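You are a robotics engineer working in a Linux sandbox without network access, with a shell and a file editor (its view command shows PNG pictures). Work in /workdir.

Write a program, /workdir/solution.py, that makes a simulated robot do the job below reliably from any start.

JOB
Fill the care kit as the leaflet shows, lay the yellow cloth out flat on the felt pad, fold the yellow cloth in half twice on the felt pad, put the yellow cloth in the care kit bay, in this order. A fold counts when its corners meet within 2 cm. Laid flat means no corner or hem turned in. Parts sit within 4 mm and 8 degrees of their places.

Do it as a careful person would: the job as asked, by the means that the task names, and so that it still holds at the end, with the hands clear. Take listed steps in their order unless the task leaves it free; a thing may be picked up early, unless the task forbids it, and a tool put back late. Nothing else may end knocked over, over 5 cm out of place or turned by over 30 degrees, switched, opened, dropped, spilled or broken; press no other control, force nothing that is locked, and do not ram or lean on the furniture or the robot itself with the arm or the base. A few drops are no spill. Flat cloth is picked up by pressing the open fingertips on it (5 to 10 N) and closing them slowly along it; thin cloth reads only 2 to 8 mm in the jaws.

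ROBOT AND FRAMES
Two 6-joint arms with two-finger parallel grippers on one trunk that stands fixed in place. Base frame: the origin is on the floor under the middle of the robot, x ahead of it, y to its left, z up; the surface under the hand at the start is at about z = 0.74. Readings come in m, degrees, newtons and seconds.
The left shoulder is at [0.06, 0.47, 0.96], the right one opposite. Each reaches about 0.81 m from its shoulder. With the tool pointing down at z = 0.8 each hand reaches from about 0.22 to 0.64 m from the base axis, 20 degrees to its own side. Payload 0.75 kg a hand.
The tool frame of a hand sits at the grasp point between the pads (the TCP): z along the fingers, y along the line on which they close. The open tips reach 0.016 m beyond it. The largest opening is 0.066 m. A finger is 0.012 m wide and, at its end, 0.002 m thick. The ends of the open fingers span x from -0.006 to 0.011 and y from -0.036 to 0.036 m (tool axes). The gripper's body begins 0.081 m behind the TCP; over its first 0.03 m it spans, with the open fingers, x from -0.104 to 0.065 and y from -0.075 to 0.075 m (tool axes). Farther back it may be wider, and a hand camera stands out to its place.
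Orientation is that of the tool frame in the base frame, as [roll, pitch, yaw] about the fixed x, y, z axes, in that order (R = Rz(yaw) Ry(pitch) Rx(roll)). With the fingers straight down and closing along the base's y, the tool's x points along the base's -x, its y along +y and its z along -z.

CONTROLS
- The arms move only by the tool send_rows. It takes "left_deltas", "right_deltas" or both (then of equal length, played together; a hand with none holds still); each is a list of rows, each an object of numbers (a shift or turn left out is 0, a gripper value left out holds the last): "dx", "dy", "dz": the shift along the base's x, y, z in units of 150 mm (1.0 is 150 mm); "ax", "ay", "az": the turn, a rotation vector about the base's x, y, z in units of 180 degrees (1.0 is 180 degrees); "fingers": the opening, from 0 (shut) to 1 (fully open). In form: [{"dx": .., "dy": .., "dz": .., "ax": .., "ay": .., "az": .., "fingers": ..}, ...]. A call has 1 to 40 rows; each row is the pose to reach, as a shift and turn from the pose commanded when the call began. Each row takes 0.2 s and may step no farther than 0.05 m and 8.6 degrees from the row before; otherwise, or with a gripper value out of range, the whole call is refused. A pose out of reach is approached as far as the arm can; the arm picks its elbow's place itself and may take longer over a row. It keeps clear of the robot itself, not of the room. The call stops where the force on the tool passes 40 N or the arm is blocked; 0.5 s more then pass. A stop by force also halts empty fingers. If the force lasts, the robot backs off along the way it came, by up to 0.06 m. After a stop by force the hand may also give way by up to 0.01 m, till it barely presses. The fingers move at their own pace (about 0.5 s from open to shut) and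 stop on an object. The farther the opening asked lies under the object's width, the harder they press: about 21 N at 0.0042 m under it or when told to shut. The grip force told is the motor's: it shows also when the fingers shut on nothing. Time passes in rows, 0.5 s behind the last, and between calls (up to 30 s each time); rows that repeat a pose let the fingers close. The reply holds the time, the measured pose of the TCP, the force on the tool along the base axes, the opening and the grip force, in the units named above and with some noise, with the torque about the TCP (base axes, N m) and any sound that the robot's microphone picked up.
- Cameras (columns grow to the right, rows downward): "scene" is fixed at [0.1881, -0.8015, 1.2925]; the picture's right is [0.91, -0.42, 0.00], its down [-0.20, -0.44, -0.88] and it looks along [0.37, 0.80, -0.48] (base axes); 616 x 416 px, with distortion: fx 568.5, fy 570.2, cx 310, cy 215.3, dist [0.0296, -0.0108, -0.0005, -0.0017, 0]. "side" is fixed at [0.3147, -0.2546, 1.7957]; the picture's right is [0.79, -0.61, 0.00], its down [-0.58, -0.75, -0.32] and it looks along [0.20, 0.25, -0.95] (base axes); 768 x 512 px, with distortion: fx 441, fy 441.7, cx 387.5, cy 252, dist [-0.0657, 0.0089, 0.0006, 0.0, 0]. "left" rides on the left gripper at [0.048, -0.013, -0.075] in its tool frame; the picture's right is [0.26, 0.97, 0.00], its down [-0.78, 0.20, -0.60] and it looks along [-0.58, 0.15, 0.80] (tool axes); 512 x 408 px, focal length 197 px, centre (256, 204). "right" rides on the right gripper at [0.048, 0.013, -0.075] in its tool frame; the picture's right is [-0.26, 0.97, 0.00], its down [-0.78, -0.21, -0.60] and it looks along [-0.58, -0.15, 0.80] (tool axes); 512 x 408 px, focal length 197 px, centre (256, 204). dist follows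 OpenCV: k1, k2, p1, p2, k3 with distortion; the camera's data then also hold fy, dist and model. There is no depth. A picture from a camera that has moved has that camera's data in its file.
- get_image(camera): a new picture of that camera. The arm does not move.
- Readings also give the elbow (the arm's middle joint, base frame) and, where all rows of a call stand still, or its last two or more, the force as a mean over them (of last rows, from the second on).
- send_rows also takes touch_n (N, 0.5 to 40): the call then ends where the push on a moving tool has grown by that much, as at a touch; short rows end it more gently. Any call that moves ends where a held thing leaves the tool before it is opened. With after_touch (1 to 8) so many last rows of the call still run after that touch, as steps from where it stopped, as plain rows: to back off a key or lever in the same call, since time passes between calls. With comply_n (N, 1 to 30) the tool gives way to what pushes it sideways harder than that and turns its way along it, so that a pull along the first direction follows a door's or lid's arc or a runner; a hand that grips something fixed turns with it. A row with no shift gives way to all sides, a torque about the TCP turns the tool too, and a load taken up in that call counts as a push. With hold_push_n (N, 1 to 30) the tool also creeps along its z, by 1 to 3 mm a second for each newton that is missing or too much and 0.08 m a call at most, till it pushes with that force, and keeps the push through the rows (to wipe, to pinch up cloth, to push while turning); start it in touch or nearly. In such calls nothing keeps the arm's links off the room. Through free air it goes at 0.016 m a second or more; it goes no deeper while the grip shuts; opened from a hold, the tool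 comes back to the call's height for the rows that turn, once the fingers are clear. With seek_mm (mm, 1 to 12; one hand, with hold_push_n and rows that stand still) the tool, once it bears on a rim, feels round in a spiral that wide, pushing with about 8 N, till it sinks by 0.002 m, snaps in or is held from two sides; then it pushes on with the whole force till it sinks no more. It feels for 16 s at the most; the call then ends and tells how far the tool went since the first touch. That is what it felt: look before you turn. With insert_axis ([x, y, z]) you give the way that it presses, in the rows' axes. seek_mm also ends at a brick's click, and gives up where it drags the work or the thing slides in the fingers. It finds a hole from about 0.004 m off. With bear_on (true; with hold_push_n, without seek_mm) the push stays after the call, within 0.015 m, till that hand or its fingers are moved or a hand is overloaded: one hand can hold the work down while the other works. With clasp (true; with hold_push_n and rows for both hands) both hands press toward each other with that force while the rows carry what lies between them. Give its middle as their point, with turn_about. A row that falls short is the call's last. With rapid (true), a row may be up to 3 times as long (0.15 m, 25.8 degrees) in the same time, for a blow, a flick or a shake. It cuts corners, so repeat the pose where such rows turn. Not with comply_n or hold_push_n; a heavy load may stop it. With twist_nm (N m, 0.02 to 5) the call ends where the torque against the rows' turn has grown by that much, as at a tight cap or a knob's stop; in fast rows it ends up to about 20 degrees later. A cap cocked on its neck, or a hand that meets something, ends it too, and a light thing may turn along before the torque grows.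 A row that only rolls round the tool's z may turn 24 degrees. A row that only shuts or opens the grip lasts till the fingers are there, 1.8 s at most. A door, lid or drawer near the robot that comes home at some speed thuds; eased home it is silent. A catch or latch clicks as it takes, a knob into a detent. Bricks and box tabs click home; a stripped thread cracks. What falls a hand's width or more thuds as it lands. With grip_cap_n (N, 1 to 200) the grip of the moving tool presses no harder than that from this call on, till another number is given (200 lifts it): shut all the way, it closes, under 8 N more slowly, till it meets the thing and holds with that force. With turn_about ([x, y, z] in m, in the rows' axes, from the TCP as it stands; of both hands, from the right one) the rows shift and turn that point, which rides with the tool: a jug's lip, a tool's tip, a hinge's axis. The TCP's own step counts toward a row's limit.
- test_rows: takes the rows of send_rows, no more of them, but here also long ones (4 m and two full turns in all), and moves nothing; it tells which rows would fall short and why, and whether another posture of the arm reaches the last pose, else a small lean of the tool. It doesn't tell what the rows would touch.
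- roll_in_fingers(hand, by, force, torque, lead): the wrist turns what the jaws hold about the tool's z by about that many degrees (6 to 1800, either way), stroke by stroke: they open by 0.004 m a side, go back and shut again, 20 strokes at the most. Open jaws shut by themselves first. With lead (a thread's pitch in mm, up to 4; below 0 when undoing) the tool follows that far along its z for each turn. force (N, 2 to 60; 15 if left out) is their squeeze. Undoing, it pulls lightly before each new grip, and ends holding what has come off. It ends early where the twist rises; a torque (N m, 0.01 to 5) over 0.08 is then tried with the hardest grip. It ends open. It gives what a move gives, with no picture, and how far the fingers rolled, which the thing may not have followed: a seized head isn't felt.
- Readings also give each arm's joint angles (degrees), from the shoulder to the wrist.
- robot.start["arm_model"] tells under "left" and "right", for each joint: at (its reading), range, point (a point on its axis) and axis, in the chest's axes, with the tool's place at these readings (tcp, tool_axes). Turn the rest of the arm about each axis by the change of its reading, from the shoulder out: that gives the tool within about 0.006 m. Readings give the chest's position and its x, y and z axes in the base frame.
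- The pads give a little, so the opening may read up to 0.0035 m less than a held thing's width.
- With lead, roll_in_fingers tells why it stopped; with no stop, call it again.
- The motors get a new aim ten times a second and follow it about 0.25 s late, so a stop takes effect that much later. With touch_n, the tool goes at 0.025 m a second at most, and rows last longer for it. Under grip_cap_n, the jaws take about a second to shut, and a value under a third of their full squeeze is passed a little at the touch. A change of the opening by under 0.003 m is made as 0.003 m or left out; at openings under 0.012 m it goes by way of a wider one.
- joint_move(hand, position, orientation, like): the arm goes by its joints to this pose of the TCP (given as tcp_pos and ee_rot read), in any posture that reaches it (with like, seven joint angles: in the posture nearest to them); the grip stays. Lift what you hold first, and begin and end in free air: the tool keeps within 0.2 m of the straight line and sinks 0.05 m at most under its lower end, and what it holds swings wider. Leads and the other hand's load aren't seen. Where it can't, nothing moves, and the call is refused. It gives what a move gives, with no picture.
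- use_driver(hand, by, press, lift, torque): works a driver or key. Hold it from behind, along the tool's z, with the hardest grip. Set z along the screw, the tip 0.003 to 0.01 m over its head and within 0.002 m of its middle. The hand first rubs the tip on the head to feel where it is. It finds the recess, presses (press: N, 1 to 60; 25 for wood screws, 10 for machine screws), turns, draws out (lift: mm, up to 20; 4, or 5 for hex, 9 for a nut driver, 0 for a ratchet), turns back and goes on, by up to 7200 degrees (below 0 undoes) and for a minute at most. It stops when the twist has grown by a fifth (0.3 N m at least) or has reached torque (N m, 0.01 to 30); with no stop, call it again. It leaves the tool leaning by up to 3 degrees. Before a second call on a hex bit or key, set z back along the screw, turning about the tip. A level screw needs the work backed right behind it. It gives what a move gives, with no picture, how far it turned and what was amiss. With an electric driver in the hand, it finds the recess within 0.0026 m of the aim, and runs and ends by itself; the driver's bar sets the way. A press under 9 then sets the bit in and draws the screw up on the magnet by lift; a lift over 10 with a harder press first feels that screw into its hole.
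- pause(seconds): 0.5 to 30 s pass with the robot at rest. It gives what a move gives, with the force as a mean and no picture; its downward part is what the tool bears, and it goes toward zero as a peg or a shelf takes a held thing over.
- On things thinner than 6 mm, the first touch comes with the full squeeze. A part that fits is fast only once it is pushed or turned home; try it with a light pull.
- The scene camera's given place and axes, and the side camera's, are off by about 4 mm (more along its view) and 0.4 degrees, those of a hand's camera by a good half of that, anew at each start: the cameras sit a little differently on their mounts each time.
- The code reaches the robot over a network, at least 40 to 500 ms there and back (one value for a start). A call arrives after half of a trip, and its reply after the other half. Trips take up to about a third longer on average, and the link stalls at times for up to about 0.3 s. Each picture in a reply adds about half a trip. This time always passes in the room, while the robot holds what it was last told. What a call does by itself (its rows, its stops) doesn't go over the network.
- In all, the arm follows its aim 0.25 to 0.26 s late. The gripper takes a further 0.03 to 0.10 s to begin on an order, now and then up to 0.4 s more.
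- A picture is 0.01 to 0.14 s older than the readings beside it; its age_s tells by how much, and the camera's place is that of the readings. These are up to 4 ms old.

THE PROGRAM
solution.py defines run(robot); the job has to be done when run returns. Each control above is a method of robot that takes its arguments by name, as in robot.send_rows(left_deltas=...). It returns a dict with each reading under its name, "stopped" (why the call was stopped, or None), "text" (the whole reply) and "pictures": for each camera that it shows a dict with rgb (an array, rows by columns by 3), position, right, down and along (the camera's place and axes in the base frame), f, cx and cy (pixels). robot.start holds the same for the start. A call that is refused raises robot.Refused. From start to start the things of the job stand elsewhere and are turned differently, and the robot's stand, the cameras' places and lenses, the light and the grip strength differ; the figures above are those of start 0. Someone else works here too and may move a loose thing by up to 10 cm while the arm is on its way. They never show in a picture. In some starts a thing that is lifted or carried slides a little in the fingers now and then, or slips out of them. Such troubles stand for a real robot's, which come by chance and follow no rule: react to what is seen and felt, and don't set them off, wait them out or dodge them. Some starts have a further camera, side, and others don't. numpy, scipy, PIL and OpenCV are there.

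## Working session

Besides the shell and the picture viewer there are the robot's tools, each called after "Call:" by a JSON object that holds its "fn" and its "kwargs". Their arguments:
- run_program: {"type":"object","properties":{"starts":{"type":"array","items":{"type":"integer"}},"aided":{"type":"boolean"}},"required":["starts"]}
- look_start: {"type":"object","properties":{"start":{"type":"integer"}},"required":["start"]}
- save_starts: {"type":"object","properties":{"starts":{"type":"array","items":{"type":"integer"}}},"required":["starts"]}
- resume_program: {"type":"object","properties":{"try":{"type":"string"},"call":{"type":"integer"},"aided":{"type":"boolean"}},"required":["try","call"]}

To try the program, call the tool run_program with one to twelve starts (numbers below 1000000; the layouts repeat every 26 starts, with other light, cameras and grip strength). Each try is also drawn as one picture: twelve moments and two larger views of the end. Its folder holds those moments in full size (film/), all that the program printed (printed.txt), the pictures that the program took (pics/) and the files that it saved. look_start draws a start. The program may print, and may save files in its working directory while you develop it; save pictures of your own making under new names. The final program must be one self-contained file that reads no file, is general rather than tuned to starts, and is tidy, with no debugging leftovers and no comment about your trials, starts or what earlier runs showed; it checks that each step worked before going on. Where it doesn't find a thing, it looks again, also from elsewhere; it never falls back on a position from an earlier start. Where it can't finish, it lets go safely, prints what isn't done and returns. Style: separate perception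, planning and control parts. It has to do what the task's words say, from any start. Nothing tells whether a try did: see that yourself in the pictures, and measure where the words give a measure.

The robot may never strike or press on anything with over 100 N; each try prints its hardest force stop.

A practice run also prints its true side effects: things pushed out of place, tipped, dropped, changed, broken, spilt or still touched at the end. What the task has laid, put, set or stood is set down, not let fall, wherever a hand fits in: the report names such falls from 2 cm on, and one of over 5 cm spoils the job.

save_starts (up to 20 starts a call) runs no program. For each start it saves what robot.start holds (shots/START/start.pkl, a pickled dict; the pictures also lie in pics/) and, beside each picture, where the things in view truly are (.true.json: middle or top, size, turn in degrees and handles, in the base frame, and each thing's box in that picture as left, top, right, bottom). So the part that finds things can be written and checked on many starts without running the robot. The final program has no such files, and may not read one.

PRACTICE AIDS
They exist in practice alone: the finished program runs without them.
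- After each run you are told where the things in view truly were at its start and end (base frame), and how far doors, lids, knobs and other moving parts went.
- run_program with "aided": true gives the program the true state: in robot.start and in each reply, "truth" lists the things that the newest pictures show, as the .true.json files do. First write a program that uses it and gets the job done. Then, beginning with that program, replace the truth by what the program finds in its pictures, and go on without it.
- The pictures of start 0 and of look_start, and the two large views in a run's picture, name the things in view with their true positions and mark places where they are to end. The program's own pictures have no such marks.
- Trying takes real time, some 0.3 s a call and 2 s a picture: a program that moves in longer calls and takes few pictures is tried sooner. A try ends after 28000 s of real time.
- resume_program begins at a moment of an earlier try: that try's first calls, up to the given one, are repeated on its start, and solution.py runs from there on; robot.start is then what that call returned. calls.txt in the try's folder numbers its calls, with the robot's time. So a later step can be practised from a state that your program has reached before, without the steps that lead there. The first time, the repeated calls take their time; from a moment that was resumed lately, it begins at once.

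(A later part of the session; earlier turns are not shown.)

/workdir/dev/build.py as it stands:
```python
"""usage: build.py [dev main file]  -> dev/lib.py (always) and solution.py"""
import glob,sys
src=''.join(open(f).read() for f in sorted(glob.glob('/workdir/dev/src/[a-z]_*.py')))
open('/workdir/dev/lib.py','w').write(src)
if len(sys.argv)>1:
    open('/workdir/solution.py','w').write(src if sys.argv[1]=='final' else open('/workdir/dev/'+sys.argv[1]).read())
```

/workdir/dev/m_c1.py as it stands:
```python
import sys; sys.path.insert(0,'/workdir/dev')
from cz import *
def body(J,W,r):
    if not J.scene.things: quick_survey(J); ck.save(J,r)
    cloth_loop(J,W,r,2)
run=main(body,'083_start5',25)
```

```bash
cd /workdir; cat dev/src/d_zcloth.py dev/src/e_zcloth.py
```

```text
# ======================================================================================
# Planning: postures for hands that work on the cloth, and lanes to lay it down in
# ======================================================================================

INSET = 0.036       # how far along its two hems a corner is held
PINCH_GAP = 0.042
BITE = 0.025        # how far inside its crease the folded cloth is held


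def nip(tip, inward, dip=0.0):
    """The pose of a pinched spot of the cloth. Its x points into the cloth, and dips by an angle."""
    return Pose(rot_z(inward) @ rot_y(dip), np.array(tip, float))


def tip_of(pose):
    return pose.apply(TIPS)


def tip_options(kin, tip, R, costs, things, near=None):
    """The best postures that bring the fingertips to a point in one of many rotations, and their costs."""
    postures, span = kin.postures(R, tip - R @ TIPS)
    postures = postures[:, 0]
    costs = costs + (np.maximum(0, span - 0.58) / 0.012) ** 2 + (postures[:, 3] / (60 * DEG)) ** 2
    costs += (np.maximum(0, 25 * DEG - postures[:, 4]) / (10 * DEG)) ** 2 + (postures[:, 5] / (110 * DEG)) ** 4
    if near is not None:
        costs += (((postures - near)[:, 3:] / (50 * DEG)) ** 2).sum(1)
    usable = np.flatnonzero(kin.within_limits(postures) & (span < 0.598) & (postures[:, 4] > 6 * DEG))
    best = usable[np.argsort(costs[usable])[:300]]
    _, joints, R, tcp = kin.chain(postures[best])
    body = room(BODY_POINTS @ R.swapaxes(-1, -2) + tcp[:, None], things).min(1)
    forearm = room(np.linspace(joints[:, 2], joints[:, 3], 8, axis=1), things).min(1) - FOREARM_RADIUS
    space = np.minimum(body, forearm)
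    costs = costs[best] + (np.maximum(0, 0.02 - space) / 0.006) ** 2
    return postures[best][space > 0.005], costs[space > 0.005]


def pinch_options(kin, spot, things):
    """Postures to pinch or press a spot in: the jaws close level and about across its x."""
    skew, lean, back = np.array(list(itertools.product(range(-45, 46, 5), range(-40, 56, 2), (0, 180)))).T
    R = tool_rotation(spot.yaw + (skew + back) * DEG, lean * DEG)
    return tip_options(kin, spot.p, R, (skew / 14) ** 2 + (lean / 25) ** 2 + back / 120, things)


def scoop_options(kin, spot, things, tilt):
    """Postures to scoop up an edge in: the jaws close along the spot's x, the inner finger raised by a tilt."""
    side, lean = np.array(list(itertools.product((-90, 90), range(-40, 56, 2)))).T
    R = rot_exp(-tilt * spot.R[:, 1]) @ tool_rotation(spot.yaw + side * DEG, lean * DEG)
    return tip_options(kin, spot.p, R, (lean / 25) ** 2, things)


def catch_options(kin, point, things):
    """Postures to take hold of a hanging tip in, with the fingers about level."""
    turn, lean = np.array(list(itertools.product(range(0, 71, 5), range(70, 101, 5)))).T
    R = tool_rotation(bearing(point - kin.shoulder) - kin.side * turn * DEG, lean * DEG)
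    return tip_options(kin, point, R, ((turn - 40) / 30) ** 2 + ((lean - 85) / 12) ** 2, things)


def carry_options(kin, spot, grip, things, near):
    """Postures to hold a spot in. The lower it is, the closer the hand keeps to the rotation that it asks for."""
    turn, out, aside = np.array(list(itertools.product(range(-60, 61, 12), range(-36, 100, 4), range(-40, 41, 10)))).T * DEG
    outward = unit((spot.p - kin.shoulder) * [1, 1, 0])
    R = rot_exp(out[:, None] * np.cross(outward, UP) + aside[:, None] * outward) @ rot_z(turn) @ spot.R @ grip
    slack = np.interp(spot.p[2] - FELT, [0.02, 0.12], [12 * DEG, 30 * DEG])
    return tip_options(kin, spot.p, R, (turn ** 2 + out ** 2 + aside ** 2) / slack ** 2, things, near)


def gripper_balls(kin, postures):
    _, _, R, tcp = kin.chain(postures)
    return BALLS[:, :3] @ R.swapaxes(-1, -2) + tcp[:, None]


def side_by_side(options):
    """From each arm's postures and costs, the cheapest choice that keeps the grippers apart: (cost, postures)."""
    if not all(len(costs) for _, costs in options.values()):
        return np.inf, None
    if len(options) == 1:
        (arm, (postures, costs)), = options.items()
        return costs.min(), {arm: postures[np.argmin(costs)]}
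    one, other = (gripper_balls(arm.kin, postures) for arm, (postures, _) in options.items())
    apart = np.min([cdist(one[:, i], other[:, j]) - BALLS[i, 3] - BALLS[j, 3]
                    for i, j in itertools.product(range(len(BALLS)), repeat=2)], axis=0)
    costs = np.add.outer(*[costs for _, costs in options.values()]) + (np.maximum(0, 0.03 - apart) / 0.008) ** 2
    costs[apart < 0.008] = np.inf
    choice = np.unravel_index(np.argmin(costs), costs.shape)
    return costs[choice], {arm: postures[i] for (arm, (postures, _)), i in zip(options.items(), choice)}


def tip_line(ways, pace):
    """For arms that move in step from one posture to another: the postures that keep the tips on straight lines."""
    ends = {arm: [arm.kin.forward(posture) @ Pose(np.eye(3), TIPS) for posture in way] for arm, way in ways.items()}
    steps = {arm: start.step_to(end) for arm, (start, end) in ends.items()}
    count = int(max(max(np.linalg.norm(step[3:]) / pace, np.linalg.norm(step[:3]) / (6 * DEG)) for step in steps.values())) + 1
    lines = {}
    for arm, step in steps.items():
        poses = [ends[arm][0].nudged(step * share) for share in np.arange(1, count + 1) / count]
        lines[arm] = [arm.kin.postures(pose.R, pose.apply(-TIPS))[0][0] for pose in poses]
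    return lines


def overreach(kin, tips):
    """How far fingertips lie outside of what an arm reaches with ease."""
    distance = np.linalg.norm((tips - kin.shoulder)[..., :2], axis=-1)
    farthest = np.interp(tips[..., 2] - FELT, [0, 0.05, 0.11, 0.2], [0.70, 0.745, 0.775, 0.79])
    return np.maximum(0, np.maximum(distance - farthest, 0.18 - distance))


@dataclass
class Lay:
    """A way to lay the cloth down, in the frame of a lane.

    The hands pass in step through `path`, as x and height. `hands` gives each one's y, and the direction
    in which the cloth will run from it. The cloth comes to lie within the corners `area`, and
    `corners` tells which hand is to pinch it next, and where."""

    path: list
    hands: dict
    area: list
    corners: dict = field(default_factory=dict)

    def stops(self, lane, arms):
        return [{arm: lane @ nip([x, self.hands[arm.hand][0], height], self.hands[arm.hand][1] * DEG)
                 for arm in arms if arm.hand in self.hands} for x, height in self.path]

    def lane(self, scene, arms, wish, turns=range(-20, 21, 5)):
        """The lane nearest to a wished one in which the arms reach and the cloth has room."""
        offsets = np.arange(-0.26, 0.13, 0.01)
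        ways = np.array(list(itertools.product(offsets, offsets, np.array(turns) * DEG)))
        R, p = rot_z(ways[:, 2]) @ wish.R, wish.p + ways * [1, 1, 0]

        def placed(points):
            return np.array(points, float) @ R.swapaxes(-1, -2) + p[:, None]

        costs = ((ways / [0.06, 0.06, 8 * DEG]) ** 2).sum(1)
        for arm in arms:
            if arm.hand in self.hands:
                tips = placed([[x, self.hands[arm.hand][0], height] for x, height in self.path])
                costs += (overreach(arm.kin, tips).max(1) / 0.002) ** 2
            if arm.hand in self.corners:
                corner = placed([[*self.corners[arm.hand], 0]])[:, 0]
                costs += ((overreach(arm.kin, corner + [0.02, 0, 0])) / 0.005) ** 2
                costs += (np.maximum(0, 0.04 - scene.from_pad_edge(corner)) / 0.012) ** 2
        area = np.c_[self.area, np.zeros(len(self.area))]
        area = placed(np.linspace(area, np.roll(area, 1, 0), 6, endpoint=False).reshape(-1, 3))
        from_tray = (np.abs(scene.things["tray"].pose.local(area)[..., :2]) - TRAY.solids[0].half).max(-1).min(1)
        costs += (np.maximum(0, 0.025 - from_tray) / 0.008) ** 2
        for thing in scene.others("pad", "tray"):
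            costs += (np.maximum(0, 0.025 - thing.distance(area + UP * 0.03).min(1)) / 0.003) ** 2
        costs += (np.maximum(0, scene.table_edge + 0.015 - area[..., 0].min(1)) / 0.008) ** 2
        best = np.argmin(costs)
        LOG("lane", p[best].round(3), round(bearing(R[best][:, 0]) / DEG), round(costs[best], 1))
        return Pose(R[best], scene.ground(p[best]))


def _square(near, far, width=CLOTH_SIDE):
    return [(near, 0), (far, 0), (far, width), (near, width)]


_BY_CORNERS = {"right": (INSET - 0.002, 45), "left": (CLOTH_SIDE - INSET + 0.002, -45)}
_NEAR_CORNERS = {"right": (INSET, INSET), "left": (INSET, CLOTH_SIDE - INSET)}
# From two neighbouring corners: the other two land open, toward the robot.
OUTWARD = Lay([(-0.075, 0.29), (-0.075, 0.25), (-0.01, 0.215), (0.13, 0.09), (0.13, 0.015)],
              {"right": (INSET, 135), "left": (CLOTH_SIDE - INSET, -135)}, _square(-0.01, 0.18), _NEAR_CORNERS)
FLAT = Lay([(0.335, 0.29), (0.335, 0.25), (0.265, 0.215), (0.08, 0.035), (INSET, 0.007)], _BY_CORNERS, _square(0, 0.31))
HALF = Lay([(-0.05, 0.29), (-0.05, 0.25), (0.02, 0.215), (0.135, 0.085), (0.12, 0.095)], _BY_CORNERS,
           _square(0, 0.15), _NEAR_CORNERS)


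def triangle(span):
    """From two points that far apart, one of them a corner: a third corner points away from the robot."""
    return Lay([(0.27, 0.27), (0.27, 0.22), (0.20, 0.18), (0.04, 0.035), (0, 0.012)], {"right": (0, 60), "left": (span, -60)},
               [(0, -0.03), (0.22, 0.15), (0, span + 0.04)], {"left": (0.19, 0.15)})


def near_corners(cloth, right_arm, left_arm):
    """Two corners, one for each arm, that lie a side apart with the cloth spread beyond them; or None."""
    pairs = []
    for right, left in itertools.permutations(cloth.corners, 2):
        across = left.point - right.point
        onward = unit(np.cross(across, UP))
        if (0.86 < np.linalg.norm(across) / CLOTH_SIDE < 1.05 and across[1] > 0.15 and cloth.area > 0.5 * CLOTH_SIDE ** 2
                and min(right.flaw, left.flaw) < 1.3 and ((cloth.outline - right.point) @ onward).min() > -0.035
                and max(overreach(right_arm.kin, right.point + 0.03 * right.inward), overreach(left_arm.kin, left.point)) < 0.015):
            pairs.append({right_arm: right, left_arm: left})
    return min(pairs, key=lambda pair: sum(min(corner.flaw, 5) for corner in pair.values()), default=None)


def neighbour(cloth, held):
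    """The cleanest open corner that lies a side away from a held one, or None."""
    options = [corner for corner in cloth.corners if corner.flaw < 1.5 and 0.2 < np.linalg.norm(corner.point - held) < 0.3
               and corner.inward @ unit(held - corner.point) > 0.3]
    return min(options, key=lambda corner: corner.flaw + abs(np.linalg.norm(corner.point - held) - 0.26) / 0.02, default=None)


def first_pinch(cloth, arm, things, attempt):
    """Where to take up a heap: at best a hem near a corner that lies open, else any corner or edge. Later attempts vary."""
    options = [(3 + min(corner.flaw, 3), corner) for corner in cloth.corners]
    options += [(7, cloth.tip(heading_vector(turn * DEG))) for turn in range(0, 360, 45)]
    for corner in cloth.corners:
        for edge, other, length in zip(corner.edges, corner.edges[::-1], corner.lengths):
            along = min(length - 0.027, 0.06)
            if corner.flaw < 1.2 and along > 0.03:
                hem = Corner.straight(corner.point + edge * along, unit(other - edge * (other @ edge)))
                options.append((corner.flaw + (0.06 - along) / 0.03, hem))
    costs = [cost + RANDOM.uniform(0, attempt - 1)
             + min(pinch_options(arm.kin, nip(corner.point + 0.03 * corner.inward, bearing(corner.inward)), things)[1], default=np.inf) / 8
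             for cost, corner in options]
    return options[np.argmin(costs)][1]


def arch(strip, scene, share=0.36):
    """Where to scoop up the right end of a strip, and the stops that turn it over onto the left end."""
    near, far, far_goal, near_goal = (corner.point for corner in strip.quadrangle())
    way = unit(near_goal - near)
    start = scene.ground(near + share * (far - near) + way * 0.02)
    end = scene.ground(near_goal + unit(far_goal - near_goal) * share * np.linalg.norm(far - near) - way * 0.021)
    path = [(0.02, 0.02, 10), (0.1, 0.04, 35), (0.3, 0.05, 50), (0.6, 0.05, 50), (0.9, 0.045, 50), (1, 0.035, 45), (1, 0.012, 35)]
    return nip(start, bearing(way)), [nip(start + (end - start) * done + UP * height, bearing(way), dip * DEG) for done, height, dip in path]


def drag(start, bay, right_arm, left_arm, things):
    """The arm that draws the folded cloth on from a spot by its crease, and its stops.

    Where neither arm reaches both ends, the left one brings it to the side of the tray."""
    def spots(path):
        path = [nip(start.p + UP * 0.02, start.yaw)] + [bay @ nip([0, y, z], 90 * DEG) for y, z in path if y < bay.local(start.p)[1] - 0.01]
        return path + [path[-1].raised(-0.012)]

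    into_bay = spots([(0.14, 0.035), (0.10, 0.045), (0.02, 0.04), (-0.042, 0.025)])
    if overreach(left_arm.kin, into_bay[-1].p) < 0.022:
        return left_arm, into_bay
    if len(scoop_options(right_arm.kin, start, things, 3 * DEG)[0]):
        return right_arm, into_bay
    return left_arm, spots([(TRAY.solids[0].half[1] + 0.042 + BITE, 0.018)])


# ======================================================================================
# Control: hands that pinch the cloth, carry it and slide it
# ======================================================================================


class Pinches:
    """The hands that hold the cloth, each with its rotation relative to the cloth at its pinch."""

    def __init__(self, scene, travel):
        self.scene, self.travel, self.grips = scene, travel, {}

    @property
    def obstacles(self):
        return self.scene.others("pad")

    def choose(self, options):
        """A posture for each arm from its options, clear of a hand that holds the cloth already."""
        holding = {arm: (arm.posture[None], np.zeros(1)) for arm in self.grips}
        cost, postures = side_by_side(holding | options)
        if not np.isfinite(cost):
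            raise Mishap("the cloth is out of reach")
        LOG("  choose", round(cost, 1), [(postures[arm] / DEG).round().tolist() for arm in options])
        return {arm: postures[arm] for arm in options}

    def hover(self, arm, tool, posture, gap):
        """Goes over a pose of the tool, and tells what is seen from there."""
        over = arm.kin.inverse(tool.raised(0.07), posture, reach=0.604)
        if over is None:
            raise Mishap("the cloth is out of reach")
        arm.grip(gap)
        self.travel(arm, over)
        return Cloth([self.scene.look(arm)], self.scene)

    @staticmethod
    def press(arm, tool, push):
        arm.glide(tool.raised(0.02), tool.raised(0.005), pace=0.02)
        arm.settle(tool.raised(0.005), TIPS, 0.0012, 1)
        arm.glide(tool, pace=0.01, push=-UP * push)

    @staticmethod
    def sweep(arm, start, end, gap, push):
        """Works the fingers slowly to an opening, pressed down, while the tool goes from one pose to another."""
        first, last = (arm.kin.inverse(pose, arm.posture, reach=0.6045, margin=DEG) for pose in (start, end))
        if first is None or last is None:
            raise Mishap("the cloth is out of reach")
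        before, force = arm.gap, (unit(end.p - start.p) * [1, 1, 0] * 0.8 - UP) * push
        for _ in range(4):
            gaps = np.r_[np.linspace(arm.gap, gap, int(abs(gap - arm.gap) / 0.005) + 2)[1:], gap]
            postures = first + (last - first) * ((gaps - before) / (gap - before))[:, None]
            with suppress(Interrupted):
                return perform({arm: [arm.lead(posture, np.sign(last - first), force) for posture in postures]}, list(gaps))

    def pinch(self, corners):
        """Pinches corners, a finger on each side of the line that halves them.

        The hand goes inward as it shuts, so that the fingers don't pull on the hems."""
        def spot(corner):
            depth = INSET * np.sqrt(2) if corner.angle < 130 * DEG else 0.022
            return nip(self.scene.ground(corner.point + corner.inward * depth), bearing(corner.inward))

        postures = self.choose({arm: pinch_options(arm.kin, spot(corner), self.obstacles) for arm, corner in corners.items()})
        for arm, corner in corners.items():
            shut, point = arm.kin.forward(postures[arm]), corner.point
            travel = corner.inward * PINCH_GAP / 2 * (corner.angle < 130 * DEG)
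            for gap, push in ((PINCH_GAP, 5), (PINCH_GAP + 0.006, 8), (PINCH_GAP + 0.012, 8)):
                seen = self.hover(arm, shut.shifted(-travel), postures[arm], gap)
                closer = seen.corner_near(point, 0.022) if corner.angle < np.pi else None
                if closer and closer.flaw < max(1, corner.flaw):
                    shut, point = shut.shifted((closer.point - point) * [1, 1, 0]), closer.point
                elif not seen.covers(tip_of(shut), 0.006):
                    raise Mishap("the corner is no longer where it was")
                self.press(arm, shut.shifted(-travel), push)
                self.sweep(arm, shut.shifted(-travel), shut, 0, push)
                LOG("  pinch", arm.hand, closer and round(closer.flaw, 1), TRUE(point), ((tip_of(arm.pose) - tip_of(shut)) * 1000).round().tolist(), "gap", arm.gap)
                if self.holds(arm):
                    break
                arm.glide(arm.pose.raised(0.03))
            self.grips[arm] = spot(corner).R.T @ shut.R
            self.check(arm)
        self.carry([self.now(0.025)])

    def catch(self, arm, views, top):
        """Takes hold of the lowest tip of the cloth that hangs from a point. Tells whether it did."""
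        tip = hanging_tip(views, top)
        if tip is None:
            return False
        posture = self.choose({arm: catch_options(arm.kin, tip, self.obstacles)})[arm]
        tool = arm.kin.forward(posture)
        before = tool.shifted(-0.08 * tool.R[:, 2])
        self.travel(arm, arm.line([before], 1, posture)[-1])
        closer = hanging_tip(views + [arm.look()], top)
        LOG("  catch", (tip - top).round(3), closer is not None and ((closer - tip) * 1000).round(), TRUE(tip))
        if closer is not None:
            arm.glide(tool.shifted(closer - tool.apply(PADS)), pace=0.015)
            arm.grip(0)
        LOG("  caught", arm.gap, TRUE(tip_of(arm.pose)))
        if self.holds(arm):
            self.grips[arm] = tool_rotation(0, 35 * DEG)
        else:
            arm.glide(before, gap=OPENING)
        return arm in self.grips

    def scoop(self, arm, cloth, spot, tilt, gap=0.04, push=4):
        """The inner finger holds the cloth down at a spot, and the outer one sweeps the edge up against it."""
        wide = spot.shifted((UP * np.sin(tilt) - spot.R[:, 0]) * gap / 2)
        farther = max(spot, wide, key=lambda end: np.linalg.norm(end.p - arm.kin.shoulder))
        posture = self.choose({arm: scoop_options(arm.kin, farther, self.obstacles, tilt)})[arm]
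        shut, tool = (arm.kin.forward(posture).shifted(end.p - farther.p) for end in (spot, wide))
        if not self.hover(arm, tool, posture, gap).agrees(cloth):
            raise Mishap("the cloth is no longer where it was")
        self.press(arm, tool, push)
        LOG("  pressed", ((tip_of(arm.pose) - wide.p) * 1000).round(1))
        self.sweep(arm, tool, shut, 0, push)
        self.grips[arm] = spot.R.T @ shut.R
        LOG("  scoop", arm.hand, ((tip_of(arm.pose) - spot.p) * 1000).round(1), "gap", arm.gap)
        self.check(arm)

    def slide(self, arm, cloth, start, end, push=3):
        """Draws the cloth along under the open fingertips."""
        spots = [nip(self.scene.ground(point), bearing(end - start)) for point in (start, end)]
        farther = max(spots, key=lambda spot: np.linalg.norm(spot.p - arm.kin.shoulder))
        posture = self.choose({arm: pinch_options(arm.kin, farther, self.obstacles)})[arm]
        first, last = (arm.kin.forward(posture).shifted(spot.p - farther.p) for spot in spots)
        if not self.hover(arm, first, posture, OPENING).agrees(cloth):
            raise Mishap("the cloth is no longer where it was")
        self.press(arm, first, push)
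        arm.glide(last, pace=0.012, push=-UP * push)
        arm.glide(arm.pose.raised(0.01), arm.pose.raised(0.06))

    def now(self, rise=0.0):
        """The stop at which the hands are, or one above it."""
        return {arm: Pose(arm.pose.R @ grip.T, tip_of(arm.pose) + UP * rise) for arm, grip in self.grips.items()}

    @staticmethod
    def holds(arm):
        return 0.0006 < arm.gap < 0.018

    def check(self, *arms):
        if not all(map(self.holds, arms)):
            raise Mishap("the cloth is not in the fingers")

    def move(self, stops, pace):
        """Passes through stops, each a spot by arm. It goes on where the cloth only stirs in the fingers."""
        course, holding = [{arm: arm.posture for arm in stops[0]}], {arm: self.holds(arm) for arm in stops[0]}
        for stop in stops:
            cost, postures = side_by_side({arm: carry_options(arm.kin, spot, self.grips[arm], self.obstacles, course[-1][arm])
                                           for arm, spot in stop.items()})
            if not np.isfinite(cost):
                LOG("  no way", {arm.hand: spot.p.round(3) for arm, spot in stop.items()})
                raise Mishap("the cloth can't be carried there")
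            course.append(postures)
        lines = [tip_line({arm: (a[arm], b[arm]) for arm in a}, pace) for a, b in zip(course, course[1:])]
        ways = {arm: np.array([posture for line in lines for posture in line[arm]]) for arm in stops[0]}
        for tries_left in (2, 1, 0):
            try:
                return perform({arm: arm.script(way) for arm, way in ways.items()})
            except Interrupted as stop:
                LOG("  stop", stop, [arm.gap for arm in ways])
                if not tries_left or "left the tool" not in str(stop):
                    raise
                self.check(*[arm for arm in ways if holding[arm]])
                done = np.argmin(sum(np.abs(way - arm.posture).sum(1) for arm, way in ways.items()))
                ways = {arm: way[done:] for arm, way in ways.items()}

    def carry(self, stops, pace=0.025):
        self.move(stops, pace)
        self.check(*self.grips)

    def release(self, *arms, gap=PINCH_GAP + 0.004, push=3, outward=1):
        """Presses the pinches down and draws them out smooth as the fingers open; then lifts the hands."""
        for arm in arms:
            spot = self.now()[arm]
            down = arm.pose.shifted(self.scene.ground(spot.p) - spot.p)
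            with suppress(Mishap):
                if push:
                    arm.glide(down, pace=0.01, push=-UP * push)
                    self.sweep(arm, down, down.shifted(-outward * heading_vector(spot.yaw) * gap / 2), gap, push)
            if arm.gap < gap / 2:
                arm.grip(gap)
        self.move([{arm: self.now(rise)[arm] for arm in arms} for rise in (0.012, 0.08)], 0.025)
        for arm in arms:
            del self.grips[arm]


def TRUE(point):
    pass
```

```bash
cd /workdir; cat dev/src/c_sight.py dev/src/e_control.py
```

```text
# ======================================================================================
# Perception: the cloth's silhouette and its corners
# ======================================================================================

CELL = 0.001
CELLS = np.stack(np.meshgrid(np.arange(0.12, 0.80, CELL), np.arange(-0.45, 0.72, CELL), [TABLE]), -1)[:, :, 0]


def bearing(vector):
    return np.arctan2(vector[1], vector[0])


def fit_line(points):
    """A point of the line through points, its direction from the first to the last, and their largest distance from it."""
    middle = points.mean(0)
    along = np.linalg.svd(points - middle, full_matrices=False)[2][0]
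    along *= np.sign(along @ (points[-1] - points[0]))
    return middle, along, np.abs(np.cross(points - middle, along)[:, 2]).max()


@dataclass
class Corner:
    """A corner of the silhouette, with the directions and straight lengths of the two edges that leave it.

    Its flaw is under 1 where it looks like a corner of the cloth that lies open."""

    point: np.ndarray
    edges: np.ndarray
    lengths: np.ndarray
    angle: float
    flaw: float

    @staticmethod
    def straight(point, inward):
        """A point of an edge, taken as a corner."""
        return Corner(point, np.array([inward, inward]), np.zeros(2), np.pi, np.inf)

    @property
    def inward(self):
        return unit(self.edges.sum(0))


class Cloth:
    """The largest yellow patch in some views, as it lies on the table. `cut` marks where its outline is out of sight."""

    def __init__(self, views, scene):
        cells = scene.ground(CELLS) + UP * 0.001
        total, weight = 0, 1e-6
        for view in views:
            tray = np.zeros_like(view.clear)
            view.paint(tray, scene.things["tray"].pose.apply(TRAY.corners), 1, margin=1)
            yellow = view.yellowness() - 0.22 - 0.06 * tray
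            trust = np.minimum(cv2.distanceTransform(view.clear.astype(np.uint8), cv2.DIST_L2, 3) / 20, 1) ** 2
            laid = sample(np.dstack([yellow, trust]), view.project(cells))
            total, weight = total + laid[..., 0] * laid[..., 1], weight + laid[..., 1]
        self.unseen = ndimage.binary_dilation(weight < 1e-3, iterations=3)
        patch = cv2.morphologyEx((total / weight > 0.001).astype(np.uint8), cv2.MORPH_OPEN, np.ones((3, 3)))
        contours = cv2.findContours(patch, cv2.RETR_EXTERNAL, cv2.CHAIN_APPROX_NONE)[0]
        contour = max(contours, key=cv2.contourArea, default=np.zeros((1, 1, 2), np.int32))
        self.area = (cv2.contourArea(contour) + len(contour) / 2) * CELL ** 2
        self.patch = cv2.drawContours(np.zeros_like(patch), [contour], 0, 1, -1)
        self.found, self.corners = self.area > 0.03 ** 2, []
        if self.found:
            self.middle = cells[self.patch > 0].mean(0)
            self._trace(contour[::-1, 0])
            self.corners = [corner for corner in map(self._corner, self._bends()) if corner]

    def _trace(self, contour):
        """The outline, anticlockwise, in steps of one cell."""
        points = ndimage.gaussian_filter1d(CELLS[contour[:, 1], contour[:, 0]], 1.2, axis=0, mode="wrap")
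        way = np.r_[0, np.cumsum(np.linalg.norm(np.diff(points, axis=0), axis=1))]
        steps = np.arange(0, way[-1], CELL)
        self.outline = np.stack([np.interp(steps, way, values) for values in points.T], -1)
        self.cut = np.interp(steps, way, self.unseen[contour[:, 1], contour[:, 0]]) > 0

    def _bends(self):
        before, after = self.outline - np.roll(self.outline, 14, 0), np.roll(self.outline, -14, 0) - self.outline
        turn = np.arctan2(np.cross(before, after)[:, 2], (before * after).sum(1))
        return np.flatnonzero((turn > 35 * DEG) & (turn == ndimage.maximum_filter1d(turn, 31, mode="wrap")))

    def _corner(self, index):
        arms = [(index + way * np.arange(300)) % len(self.outline) for way in (1, -1)]
        if any(self.cut[arm[:20]].any() for arm in arms):
            return None
        middles, edges, wobbles = map(np.array, zip(*[fit_line(self.outline[arm[6:30]]) for arm in arms]))
        angle = np.arccos(np.clip(edges[0] @ edges[1], -1, 1))
        meeting = middles[0] + edges[0] * np.linalg.lstsq((edges * [[1], [-1]]).T, middles[1] - middles[0], rcond=None)[0][0]
        tip = self.outline[index]
        blunt = np.linalg.norm(self.outline - meeting, axis=1).min()
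        lengths = []
        for arm, middle, edge in zip(arms, middles, edges):
            offsets = self.outline[arm[6:]] - middle
            astray = (np.abs(np.cross(offsets, edge)[:, 2]) > 0.003 + 0.12 * np.abs(offsets @ edge)) | self.cut[arm[6:]]
            lengths.append((6 + np.argmax(np.r_[astray, True])) * CELL)
        flaw = max(abs(angle - np.pi / 2) / (18 * DEG), blunt / 0.005, wobbles.max() / 0.0022)
        return Corner(meeting if blunt < 0.004 else tip, edges, np.array(lengths), angle, flaw)

    def covers(self, point, within):
        """Whether the cloth lies near a point, as far as that can be seen."""
        near = np.linalg.norm((CELLS - point)[..., :2], axis=-1) < within
        return bool(self.patch[near].any() or self.unseen[near].any())

    def corner_near(self, point, within):
        """The least flawed corner near a point, or None."""
        near = [corner for corner in self.corners if np.hypot(*(corner.point - point)[:2]) < within]
        return min(near, key=lambda corner: corner.flaw + np.hypot(*(corner.point - point)[:2]) / within, default=None)

    def tip(self, direction):
        """What sticks out farthest in a direction, as a corner."""
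        point = self.outline[np.argmax(np.where(self.cut, -np.inf, self.outline @ direction))]
        return self.corner_near(point, 0.02) or Corner.straight(point, -direction)

    def box(self):
        """The least rectangle round it: the pose of its middle, turned by 45 degrees at most, and its sides."""
        centre, _, angle = cv2.minAreaRect(self.outline[:, :2].astype(np.float32))
        pose = upright(*centre, self.middle[2], wrap(angle * DEG, np.pi / 2))
        return pose, np.ptp(pose.local(self.outline), axis=0)[:2]

    def quadrangle(self):
        """Its near right, far right, far left and near left corner."""
        return [self.tip(heading_vector(self.box()[0].yaw + turn * DEG)) for turn in (-135, -45, 45, 135)]

    def beyond(self, pose, half):
        """How far it sticks out of a rectangle."""
        return (np.abs(pose.local(self.outline)[:, :2]) - half).max()

    def folds(self):
        """How often it is neatly folded in half, the first crease lying across; None if it lies otherwise."""
        corners, sides = self.quadrangle(), self.box()[1] / CLOTH_SIDE
        area = self.area / CLOTH_SIDE ** 2
        LOG("shape", round(area, 3), sides.round(2), round(area / sides.prod(), 2), [round(float(corner.flaw), 1) for corner in corners], REL())
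        if area > 0.88 and area > 0.88 * sides.prod() and all(corner.flaw < 1.6 for corner in corners):
            return 0
        for folds, nominal in ((1, [0.5, 1]), (2, [0.5, 0.5])):
            if np.abs(sides - nominal).max() < 0.075 and area > 0.83 * sides.prod():
                return folds
        return None

    def agrees(self, earlier):
        """Whether what is seen of the outline lies where it lay."""
        seen = self.outline[~self.cut][::4] if self.found else []
        return len(seen) > 10 and np.percentile(cdist(seen, earlier.outline[::4]).min(1), 70) < 0.012


def hanging_tip(views, top):
    """Where to catch the lowest tip of the cloth that hangs from a point, or None if it is not seen."""
    across = np.arange(-0.1, 0.1, 0.003)
    grid = top + np.stack(np.meshgrid(across, across, np.arange(-0.42, -0.08, 0.003)), -1).reshape(-1, 3)
    seen = np.array([sample(np.dstack([view.clear, view.yellowness()]), view.project(grid)) for view in views])
    clear, yellow = seen[..., 0] > 0.99, seen[..., 1] > 0.33
    hull = grid[(yellow | ~clear).all(0) & (clear.sum(0) > 1)]
    if len(hull) < 200:
        return None
    lowest = hull[np.argsort(hull[:, 2])[:5]].mean(0)
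    near = hull[np.linalg.norm((hull - lowest - UP * 0.022) * [1, 1, 6], axis=1) < 0.035]
    return near.mean(0) if len(near) else None


def REL():
    pass


def table_edge(view):
    """How near to the robot the table is seen to reach."""
    bare = sample((view.likelihood("table") > 10) * view.clear, view.project(CELLS))
    wide = np.flatnonzero((bare > 0.5).sum(0) * CELL > 0.2)
    return CELLS[0, wide[0], 0] if len(wide) else np.inf


# ======================================================================================
# Control: one arm, moved to true poses in spite of its soft joints and their friction
# ======================================================================================


class Mishap(Exception):
    """A step did not work out."""


class Interrupted(Mishap):
    """The robot refused a motion, or ended it early."""


class Link:
    """The robot's controls, with its newest readings."""

    def __init__(self, robot):
        self.robot = robot
        self.readings = robot.start

    def call(self, control, **arguments):
        try:
            self.readings = getattr(self.robot, control)(**arguments)
        except self.robot.Refused as refusal:
            return f"refused: {refusal}"
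        return self.readings["stopped"]

    def picture(self, camera):
        return self.robot.get_image(camera=camera)["pictures"][camera]


class Arm(Hand):
    """Moves a hand. `aim` is the commanded posture, which leads the true one by sag and friction."""

    SAG = np.array([0, 0.175, 0.155, 1.1, 0.6, 0]) * DEG              # per N m of the links' weight
    GIVE = np.array([0.175, 0.175, 0.155, 1.1, 0.6, 1.1]) * DEG       # per N m of load
    FRICTION = np.array([0.15, 0.11, 0.36, 0.17, 0.18, 0.13]) * DEG
    LOADED_FRICTION = np.array([0, 0.11, 0, 0, 0, 0]) * DEG           # per N m of the links' weight
    NEGLIGIBLE = np.array([0.04, 0.05, 0.06, 0.15, 0.15, 0.2]) * DEG

    def __init__(self, link, hand, calibration):
        super().__init__(link, hand, calibration)
        self.aim = None

    def lead(self, posture, way, push=None):
        """The command under which the joints come to rest at a posture, pushing with a force at the tips."""
        torque = -self.kin.gravity_torque(posture)
        friction = self.FRICTION + self.LOADED_FRICTION * np.abs(torque)
        aim = posture - self.offsets + self.SAG * torque + way * friction
        if push is not None:
            aim = aim + self.GIVE * (self.kin.jacobian(posture)[3:].T @ push)
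        return aim

    def swing(self, posture):
        """Goes by the joints to a posture, through free air."""
        aim = self.lead(posture, np.sign(posture - self.posture))
        pose = self.kin.forward(aim)
        self.aim = None
        stopped = self.link.call(
            "joint_move", hand=self.hand, position=pose.p.tolist(), like=np.insert(aim / DEG, 2, 0).tolist(),
            orientation=Rotation.from_matrix(pose.R).as_euler("xyz", degrees=True).tolist())
        if stopped:
            raise Interrupted(stopped)
        self.aim = aim

    def _send(self, aims, gaps=None):
        perform({self: aims}, gaps)

    def script(self, postures, push=None):
        """The commands that pass through postures. Each moving joint is led by its friction, and eased at the end."""
        aims, resting = [], self.posture
        for posture in postures:
            moving = np.abs(posture - resting) > self.NEGLIGIBLE
            aims.append(self.lead(posture, np.sign(posture - resting) * moving, push))
            resting = np.where(moving, posture, resting)
        return aims + [aims[-1]] + ([self.lead(resting, 0)] if push is None else [])

    def follow(self, postures, push=None, gap=None):
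        aims = self.script(postures, push)
        self._send(aims, [gap] * len(aims))

    def line(self, poses, pace, origin=None):
        """The postures along straight lines from a posture through poses, at most `pace` apart."""
        near = self.posture if origin is None else origin
        postures, start = [], self.kin.forward(near)
        for end in poses:
            step = start.step_to(end)
            count = int(max(np.linalg.norm(step[3:]) / pace, np.linalg.norm(step[:3]) / (6 * DEG))) + 1
            for share in np.arange(1, count + 1) / count:
                near = self.kin.inverse(start.nudged(step * share), near, reach=0.6035, margin=1.5 * DEG)
                if near is None:
                    raise Interrupted("a pose on the way is out of reach")
                postures.append(near)
            start = end
        return postures

    def glide(self, *poses, pace=0.025, push=None, gap=None):
        self.follow(self.line(poses, pace), push, gap)

    def settle(self, pose, point, tolerance=0.0006, tries=3):
        """Edges up on a pose, by the three big joints, till a point of the tool is where that pose puts it."""
        for _ in range(tries):
            now = self.pose.apply(point)
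            miss = pose.apply(point) - now
            if np.hypot(*miss[:2]) < tolerance and abs(miss[2]) < 2.5 * tolerance:
                break
            axes, points, _, _ = self.kin.chain(self.posture)
            levers = np.vstack([np.cross(axes, now - points)[:3].T, 0.02 * np.eye(3)])
            change = np.linalg.lstsq(levers, np.r_[miss, 0, 0, 0], rcond=None)[0]
            self.follow([self.posture + np.r_[change, 0, 0, 0]])

    def grip(self, gap):
        """Sets the opening, with the arm at ease."""
        self._send([self.lead(self.posture, 0)] * 2, [None, gap])


def perform(scripts, gaps=None, rapid=False):
    """Sends each arm its commanded postures as rows, in step, with rows put in where a step is too long."""
    arms, longest = list(scripts), np.array([7.5 * DEG, 0.044]) * (3 if rapid else 1)
    origins = [arm.lead(arm.posture, 0) if arm.aim is None else arm.aim for arm in arms]
    rows, last = [], origins
    for aims, gap in zip(zip(*scripts.values()), gaps or itertools.repeat(None)):
        steps = np.array([arm.kin.forward(a).step_to(arm.kin.forward(b)) for arm, a, b in zip(arms, last, aims)])
        count = int((np.linalg.norm(steps.reshape(-1, 2, 3), axis=2) / longest).max()) + 1
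        rows += [(between, gap) for between in np.linspace(last, aims, count + 1)[1:]]
        last = aims
    for first in range(0, len(rows), 40):
        batch, deltas = rows[first:first + 40], {}
        for i, arm in enumerate(arms):
            arm.aim, origin = None, arm.kin.forward(origins[i])
            deltas[arm.hand + "_deltas"] = [as_row(origin.step_to(arm.kin.forward(aims[i])), gap) for aims, gap in batch]
        stopped = arms[0].link.call("send_rows", **deltas, **({"rapid": True} if rapid else {}))
        if stopped:
            raise Interrupted(stopped)
        origins = batch[-1][0]
        for arm, aim in zip(arms, origins):
            arm.aim = aim


def as_row(step, gap):
    row = dict(zip(["ax", "ay", "az", "dx", "dy", "dz"], (step / np.repeat([np.pi, 0.15], 3)).tolist()))
    return row if gap is None else row | {"fingers": float(np.clip(gap / OPENING, 0, 1))}
```

```bash
cd /workdir; cat dev/src/f_job.py; python dev/build.py m_c1.py; cat dev/lg.sh; cat dev/ck.py; cat dev/rec.py
```

```text
# ======================================================================================
# The job
# ======================================================================================


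class Job:
    def __init__(self, robot):
        self.link = Link(robot)
        self.calibration = Calibration(("left", "right"), Scene.LANDMARKS)
        self.left, self.right = self.arms = [Arm(self.link, hand, self.calibration) for hand in ("left", "right")]
        self.scene = Scene(self.link, self.calibration)
        self.parked = set()
        self.held = None

    # ---- getting about

    def other(self, arm):
        return self.left if arm is self.right else self.right

    def obstacles(self, arm):
        return self.scene.others() + [Limb(self.other(arm))]

    def travel(self, arm, posture):
        """Swings an arm to a posture. The other one makes way if it has to, and can."""
        other = self.other(arm)
        if other.gap > 0.02 and clearance(arm.kin, np.linspace(arm.posture, posture, 12)[3:], OPENING, [Limb(other)]).min() < 0.01:
            self.park(other)
        self.parked.discard(arm)
        for stop in route(arm.kin, arm.posture, posture, self.obstacles(arm), self.held):
            arm.swing(stop)

    def park(self, arm):
        if arm not in self.parked:
            pose = Pose(tool_rotation(0, 15 * DEG), np.array([0.38, arm.kin.shoulder[1], 1.0]))
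            for stop in route(arm.kin, arm.posture, arm.kin.inverse(pose, Kinematics.EASY), self.obstacles(arm)):
                arm.swing(stop)
            self.parked.add(arm)

    def look_at(self, arm, target, distance, turn=0, lean=5, alone=True):
        if alone:
            self.park(self.other(arm))
        posture = viewpoint(arm, np.array(target), distance, turn * DEG, lean * DEG, self.obstacles(arm))
        if posture is None:
            raise Mishap("there is no place to look from")
        self.travel(arm, posture)
        if arm.gap < OPENING - 0.002:
            arm.grip(OPENING)
        return self.scene.look(arm)

    # ---- the survey

    def find_landmark(self, name, arm, targets):
        for target in targets:
            if self.scene.find_landmark(name, arm, self.look_at(arm, [*target, TABLE], 0.38)):
                return self.scene.things[name].pose.p
        raise Mishap(f"the {name} is not found")

    def survey(self):
        """Finds the things, and calibrates each arm by views of them from unlike postures."""
        tray = self.find_landmark("tray", self.right, [(0.53, -0.08), (0.5, 0.1), (0.55, -0.3)])
        for view in ((0.28, 60, 0), (0.30, -50, 20), (0.33, 0, 40)):
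            self.look_at(self.right, tray, *view)
        for view in ((0.32, 0, 15), (0.30, -40, 35)):
            self.look_at(self.left, tray, *view)
        pad = self.find_landmark("pad", self.left, [(0.55, tray[1] + 0.32), (0.55, 0.4), (0.5, 0.15)])
        views = [self.look_at(self.left, pad, *view) for view in ((0.30, 60, 0), (0.30, -60, 10), (0.33, 20, 30))]
        views += self.overview()
        self.scene.find("leaflet", views)
        views = views[3:]
        for name in ["stick block"] + [part.name for part in PARTS if not part.swatch]:
            self.scene.find(name, views)
        self.scene.find_sticks(views)

    def overview(self):
        x, y, _ = self.scene.things["tray"].pose.p
        return [self.look_at(self.right, [x + ahead, y + aside, TABLE], 0.30, turn, 5)
                for ahead, aside, turn in ((-0.07, -0.2, 0), (0.1, -0.15, 50), (0.15, -0.22, 0))]

    # ---- the parts

    def pick(self, part, grasp):
        arm, planned = grasp.arm, self.scene.things[part.name].pose
        held = Thing(part.shape, grasp.tool.inverse() @ planned)
        hover = hover_pose(arm.kin, grasp, self.scene.others())
        self.park(self.other(arm))
        arm.grip(grasp.gap)
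        self.travel(arm, arm.kin.inverse(aloft(hover), grasp.posture, reach=0.6035))
        arm.glide(hover)
        if not self.scene.refine(part.name, self.scene.look(arm)):
            raise Mishap(f"the {part.name} is no longer where it was")
        tool = self.scene.things[part.name].pose @ held.pose.inverse()
        arm.glide(tool.raised(0.02), tool, pace=0.015)
        arm.settle(tool, PADS, tolerance=0.0008, tries=2)
        arm.grip(0)
        miss = tool.step_to(arm.pose)
        miss = np.r_[(tool.R.T @ miss[:3]) * [1, 1, 0], (tool.R.T @ miss[3:]) * [1, 0, 1]]
        held = Thing(part.shape, Pose(rot_exp(miss[:3]), miss[3:]).inverse() @ held.pose)
        del self.scene.things[part.name]
        LOG(f"  gripped {arm.gap * 1000:.1f} of {grasp.width * 1000:.1f}")
        self.held = held
        arm.glide(arm.pose.raised(0.02), pace=0.007)
        self.check_hold(arm, grasp.width)

    def check_hold(self, arm, width):
        if abs(arm.gap - width + 0.0015) > 0.004:
            self.held = None
            raise Mishap("the part is not in the fingers")
        held = self.scene.fit_held(arm.pose, self.scene.look(arm, self.held), self.held)
        if held is None:
            raise Mishap("the part is not made out in the fingers")
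        self.held = held

    def insert(self, part, grasp, nominal):
        arm = grasp.arm
        seat = self.scene.things["tray"].pose.inverse() @ grasp.tool @ nominal
        depth = TRAY_HEIGHT - part.pocket.bottom

        def tool(height):
            return (self.scene.things["tray"].pose @ seat).raised(depth + height) @ self.held.pose.inverse()

        arm.glide(aloft(arm.pose, self.held))
        self.travel(arm, arm.kin.inverse(aloft(tool(0), self.held), grasp.posture, reach=0.6035))
        arm.glide(tool(0.02))
        self.check_hold(arm, grasp.width)
        for attempt in range(9):
            arm.glide(tool(0.004), pace=0.01)
            self.check_hold(arm, grasp.width)
            aside = 0.0013 * heading_vector(2.4 * attempt) * (attempt > 1)
            arm.settle(tool(0.003).shifted(aside), self.held.pose.p)
            LOG("  before", self.foot(arm, seat) - [0, 0, 1000 * depth])
            arm.glide(tool(-0.0055).shifted(aside), pace=0.004)
            LOG("  down", self.foot(arm, seat) - [0, 0, 1000 * depth])
            if self.foot(arm, seat)[2] < 1000 * depth - 2:
                arm.glide(tool(-depth - 0.0005), pace=0.004)
                LOG("  floor", self.foot(arm, seat))
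                if self.foot(arm, seat)[2] < 3.5:
                    break
        self.calibration.loosen("tray", [0.2 * DEG, 0.0007, 0.0007])
        arm.grip(grasp.gap)
        self.held = None
        self.scene.riders[part.name] = seat
        arm.glide(arm.pose.raised(0.02), pace=0.007)
        arm.glide(aloft(arm.pose))
        self.scene.look(arm)

    def foot(self, arm, seat):
        return ((self.scene.things["tray"].pose.local((arm.pose @ self.held.pose).p) - seat.p) * 1000).round(1)

    def bring(self, part):
        start = self.scene.things[part.name].pose
        goal = self.scene.things["tray"].pose @ part.seat
        pick, place, pose = plan_carry(self.arms, part, start, goal, self.scene.others(part.name))
        LOG(part.name, pick.hold, round(pick.cost, 1), round(place.cost, 1), pose is goal)
        self.pick(part, pick)
        self.insert(part, place, pick.tool.inverse() @ start)
#!/bin/bash
cd /workdir; date +%T; grep -vE "^ +(reg|choose)|^lane" $(ls -d runs/* | tail -1)/log.txt | cut -c1-${1:-170}
"""checkpoints of a Job for resume_program (development only)"""
import pickle,glob,lib
def _ids():
    d={'shape:'+n:s for n,s in lib.SHAPES.items()}; d.update({'part:'+p.name:p for p in lib.PARTS}); return d
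def save(job,rec,tag='',quiet=True):
    back={id(v):k for k,v in _ids().items()}; back[id(rec)]='robot'
    rec.pause(seconds=0.5)
    class P(pickle.Pickler):
        def persistent_id(s,o): return back.get(id(o))
    keep=job.link.readings; job.link.readings=None
    P(open(f'ck_{rec.n}.pkl','wb')).dump((job,rec.n,rec.truth)); job.link.readings=keep
    lib.LOG('ck',rec.n)
def load(rec,run,n):
    ids=_ids(); ids['robot']=rec
    class U(pickle.Unpickler):
        def persistent_load(s,k): return ids[k]
    job,rec.n,truth=U(open(f'/workdir/runs/{run}/ck_{n}.pkl','rb')).load(); rec.truth=truth|rec.truth
    job.link.readings=rec.start; return job
"""recording wrapper round the robot (development only)"""
import pickle,time,numpy as np
MODEL=pickle.load(open('/workdir/shots/0/start.pkl','rb'))['arm_model']
class Rec:
    def __init__(s,robot):
        s._r=robot; s.Refused=robot.Refused; s.start=robot.start; s.log=[]; s.n=0; s.truth={}; s.last={k:v for k,v in robot.start.items() if k!='pictures'}; s.t0=time.time(); s.tag=''
        s._t(robot.start)
    def _t(s,r):
        for t in r.get('truth') or []: s.truth[t['name']]=t
    def __getattr__(s,name):
        f=getattr(s._r,name)
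        def g(**kw):
            s.n+=1; r=f(**kw); s._t(r)
            if name=='get_image':
                c=kw['camera']; s.log.append(dict(cam=c,pic=r['pictures'][c],read=s.last,truth=dict(s.truth),tag=s.tag,n=s.n))
            else: s.last={k:v for k,v in r.items() if k not in('pictures','truth')}
            return r
        return g
    def done(s,**extra):
        pickle.dump(dict(start=s.start,log=s.log,**extra),open('log.pkl','wb')); print('real',round(time.time()-s.t0),'sim',s.last['clock'],'calls',s.n,'pics',len(s.log))
```

Call:
{"fn": "resume_program", "kwargs": {"try": "083_start5", "call": 25, "aided": true}}

```text
start 5: the program ran to its end; ended at 170 s after 70 calls; force stops 0; side effects: none; picture: runs/092_start5/film.png
truly, at the start (base frame, m): care kit tray middle [0.518, -0.095, 0.753], turned -93.0 degrees; small oil bottle middle [0.682, -0.248, 0.783], turned -70.0 degrees; beeswax tin middle [0.628, -0.343, 0.752], turned -80.0 degrees; round wax dauber middle [0.541, -0.276, 0.776], turned -91.0 degrees; cork rubbing block middle [0.523, -0.351, 0.756], turned -86.0 degrees; cream filler stick middle [0.42, -0.332, 0.774], turned -96.0 degrees; orange filler stick middle [0.466, -0.286, 0.774], turned -96.0 degrees; red filler stick middle [0.461, -0.336, 0.774], turned -96.0 degrees; black filler stick middle [0.425, -0.282, 0.774], turned -96.0 degrees; yellow cloth middle [0.54, 0.24, 0.763], its own corners [[0.505, 0.229, 0.744], [0.56, 0.159, 0.744], [0.48, 0.21, 0.769], [0.612, 0.332, 0.748]], 20% lying open; felt pad top [0.555, 0.215, 0.743], turned -90.0 degrees; care kit bay top [0.464, -0.092, 0.746], turned -93.0 degrees; wax stick block middle [0.443, -0.309, 0.749], turned -96.0 degrees
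truly, at the end (base frame, m): care kit tray middle [0.518, -0.095, 0.753], turned -93.0 degrees; small oil bottle middle [0.682, -0.248, 0.783], turned -70.0 degrees; beeswax tin middle [0.628, -0.343, 0.752], turned -80.0 degrees; round wax dauber middle [0.541, -0.276, 0.776], turned -91.0 degrees; cork rubbing block middle [0.523, -0.351, 0.756], turned -86.0 degrees; cream filler stick middle [0.42, -0.332, 0.774], turned -96.0 degrees; orange filler stick middle [0.466, -0.286, 0.774], turned -96.0 degrees; red filler stick middle [0.461, -0.336, 0.774], turned -96.0 degrees; black filler stick middle [0.425, -0.282, 0.774], turned -96.0 degrees; yellow cloth middle [0.468, 0.174, 0.744], its own corners [[0.613, 0.305, 0.744], [0.592, 0.03, 0.744], [0.321, 0.045, 0.745], [0.343, 0.315, 0.754]], 99% lying open; felt pad top [0.555, 0.215, 0.743], turned -90.0 degrees; care kit bay top [0.464, -0.092, 0.746], turned -93.0 degrees; wax stick block middle [0.443, -0.309, 0.749], turned -96.0 degrees
real 371 sim 170.2 calls 95 pics 11
```

```bash
cd /workdir; dev/lg.sh 200
```

```text
02:49:31
shape 0.205 [0.42 0.68] 0.72 [1.1, 2.1, 2.2, 2.6] (0.2, [[0, 0, 0], [55, -70, 0], [-25, -19, 25], [107, 103, 4]], [40, 89, 98, 149, 181, 181])
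[29] t=34 unravel
  pinch left None [-46, 33, -4] [0.0, -1.0, 3.0] gap 0.0016
  catch [-0.013 -0.032 -0.232] [1. 1. 0.] [0, 13, 59]
  caught 0.0016 [5, -7, 58]
  pinch left 0.6 [21, -9, -9] [2.0, 3.0, 1.0] gap 0.0029
[60] t=97 turn_over
ck 67
shape 0.515 [0.74 0.99] 0.7 [0.5, 3.9, 1.4, 0.5] (0.53, [[0, 0, 0], [11, -270, -2], [-39, -325, -2], [-184, -91, -4]], [74, 205, 265, 270, 275, 327])
  pinch right 0.5 [-2, -23, -17] [4.0, -1.0, 3.0] gap 0.0026
  pinch left 0.4 [-31, 15, -22] [1.0, -3.0, 2.0] gap 0.0026
ck 94
ck 95
```

```bash
cd /workdir; cat dev/ss.py; python dev/ss.py last 4 300
```

```text
"""sheet of the SHOW pictures: ss.py run[,run..] cols size [last n]"""
import sys; from common import *
runs=sorted(glob.glob('/workdir/runs/*'))[-1:] if sys.argv[1]=='last' else sum([sorted(glob.glob(f"/workdir/runs/{r}"+("" if "start" in r else "*"))) for r in sys.argv[1].split(',')],[])
cols,size=int(sys.argv[2]),int(sys.argv[3]); ims=[]
for r in runs:
    fs=sorted(glob.glob(r+'/show_*.png'))
    if len(sys.argv)>4: fs=eval('fs['+sys.argv[4]+']')
    for f in fs:
        im=cv2.resize(cv2.imread(f)[...,::-1],(size,size),interpolation=cv2.INTER_AREA); cv2.putText(im,os.path.basename(r).replace('start',''),(2,size-4),0,.35,(255,255,255),1); ims.append(im)
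    if len(runs)>1 and not os.environ.get('PACK'): ims+=[np.zeros((size,size,3),np.uint8)]*(-len(ims)%cols)
save('a',sheet(ims or [np.zeros((20,20,3),np.uint8)],cols))
```

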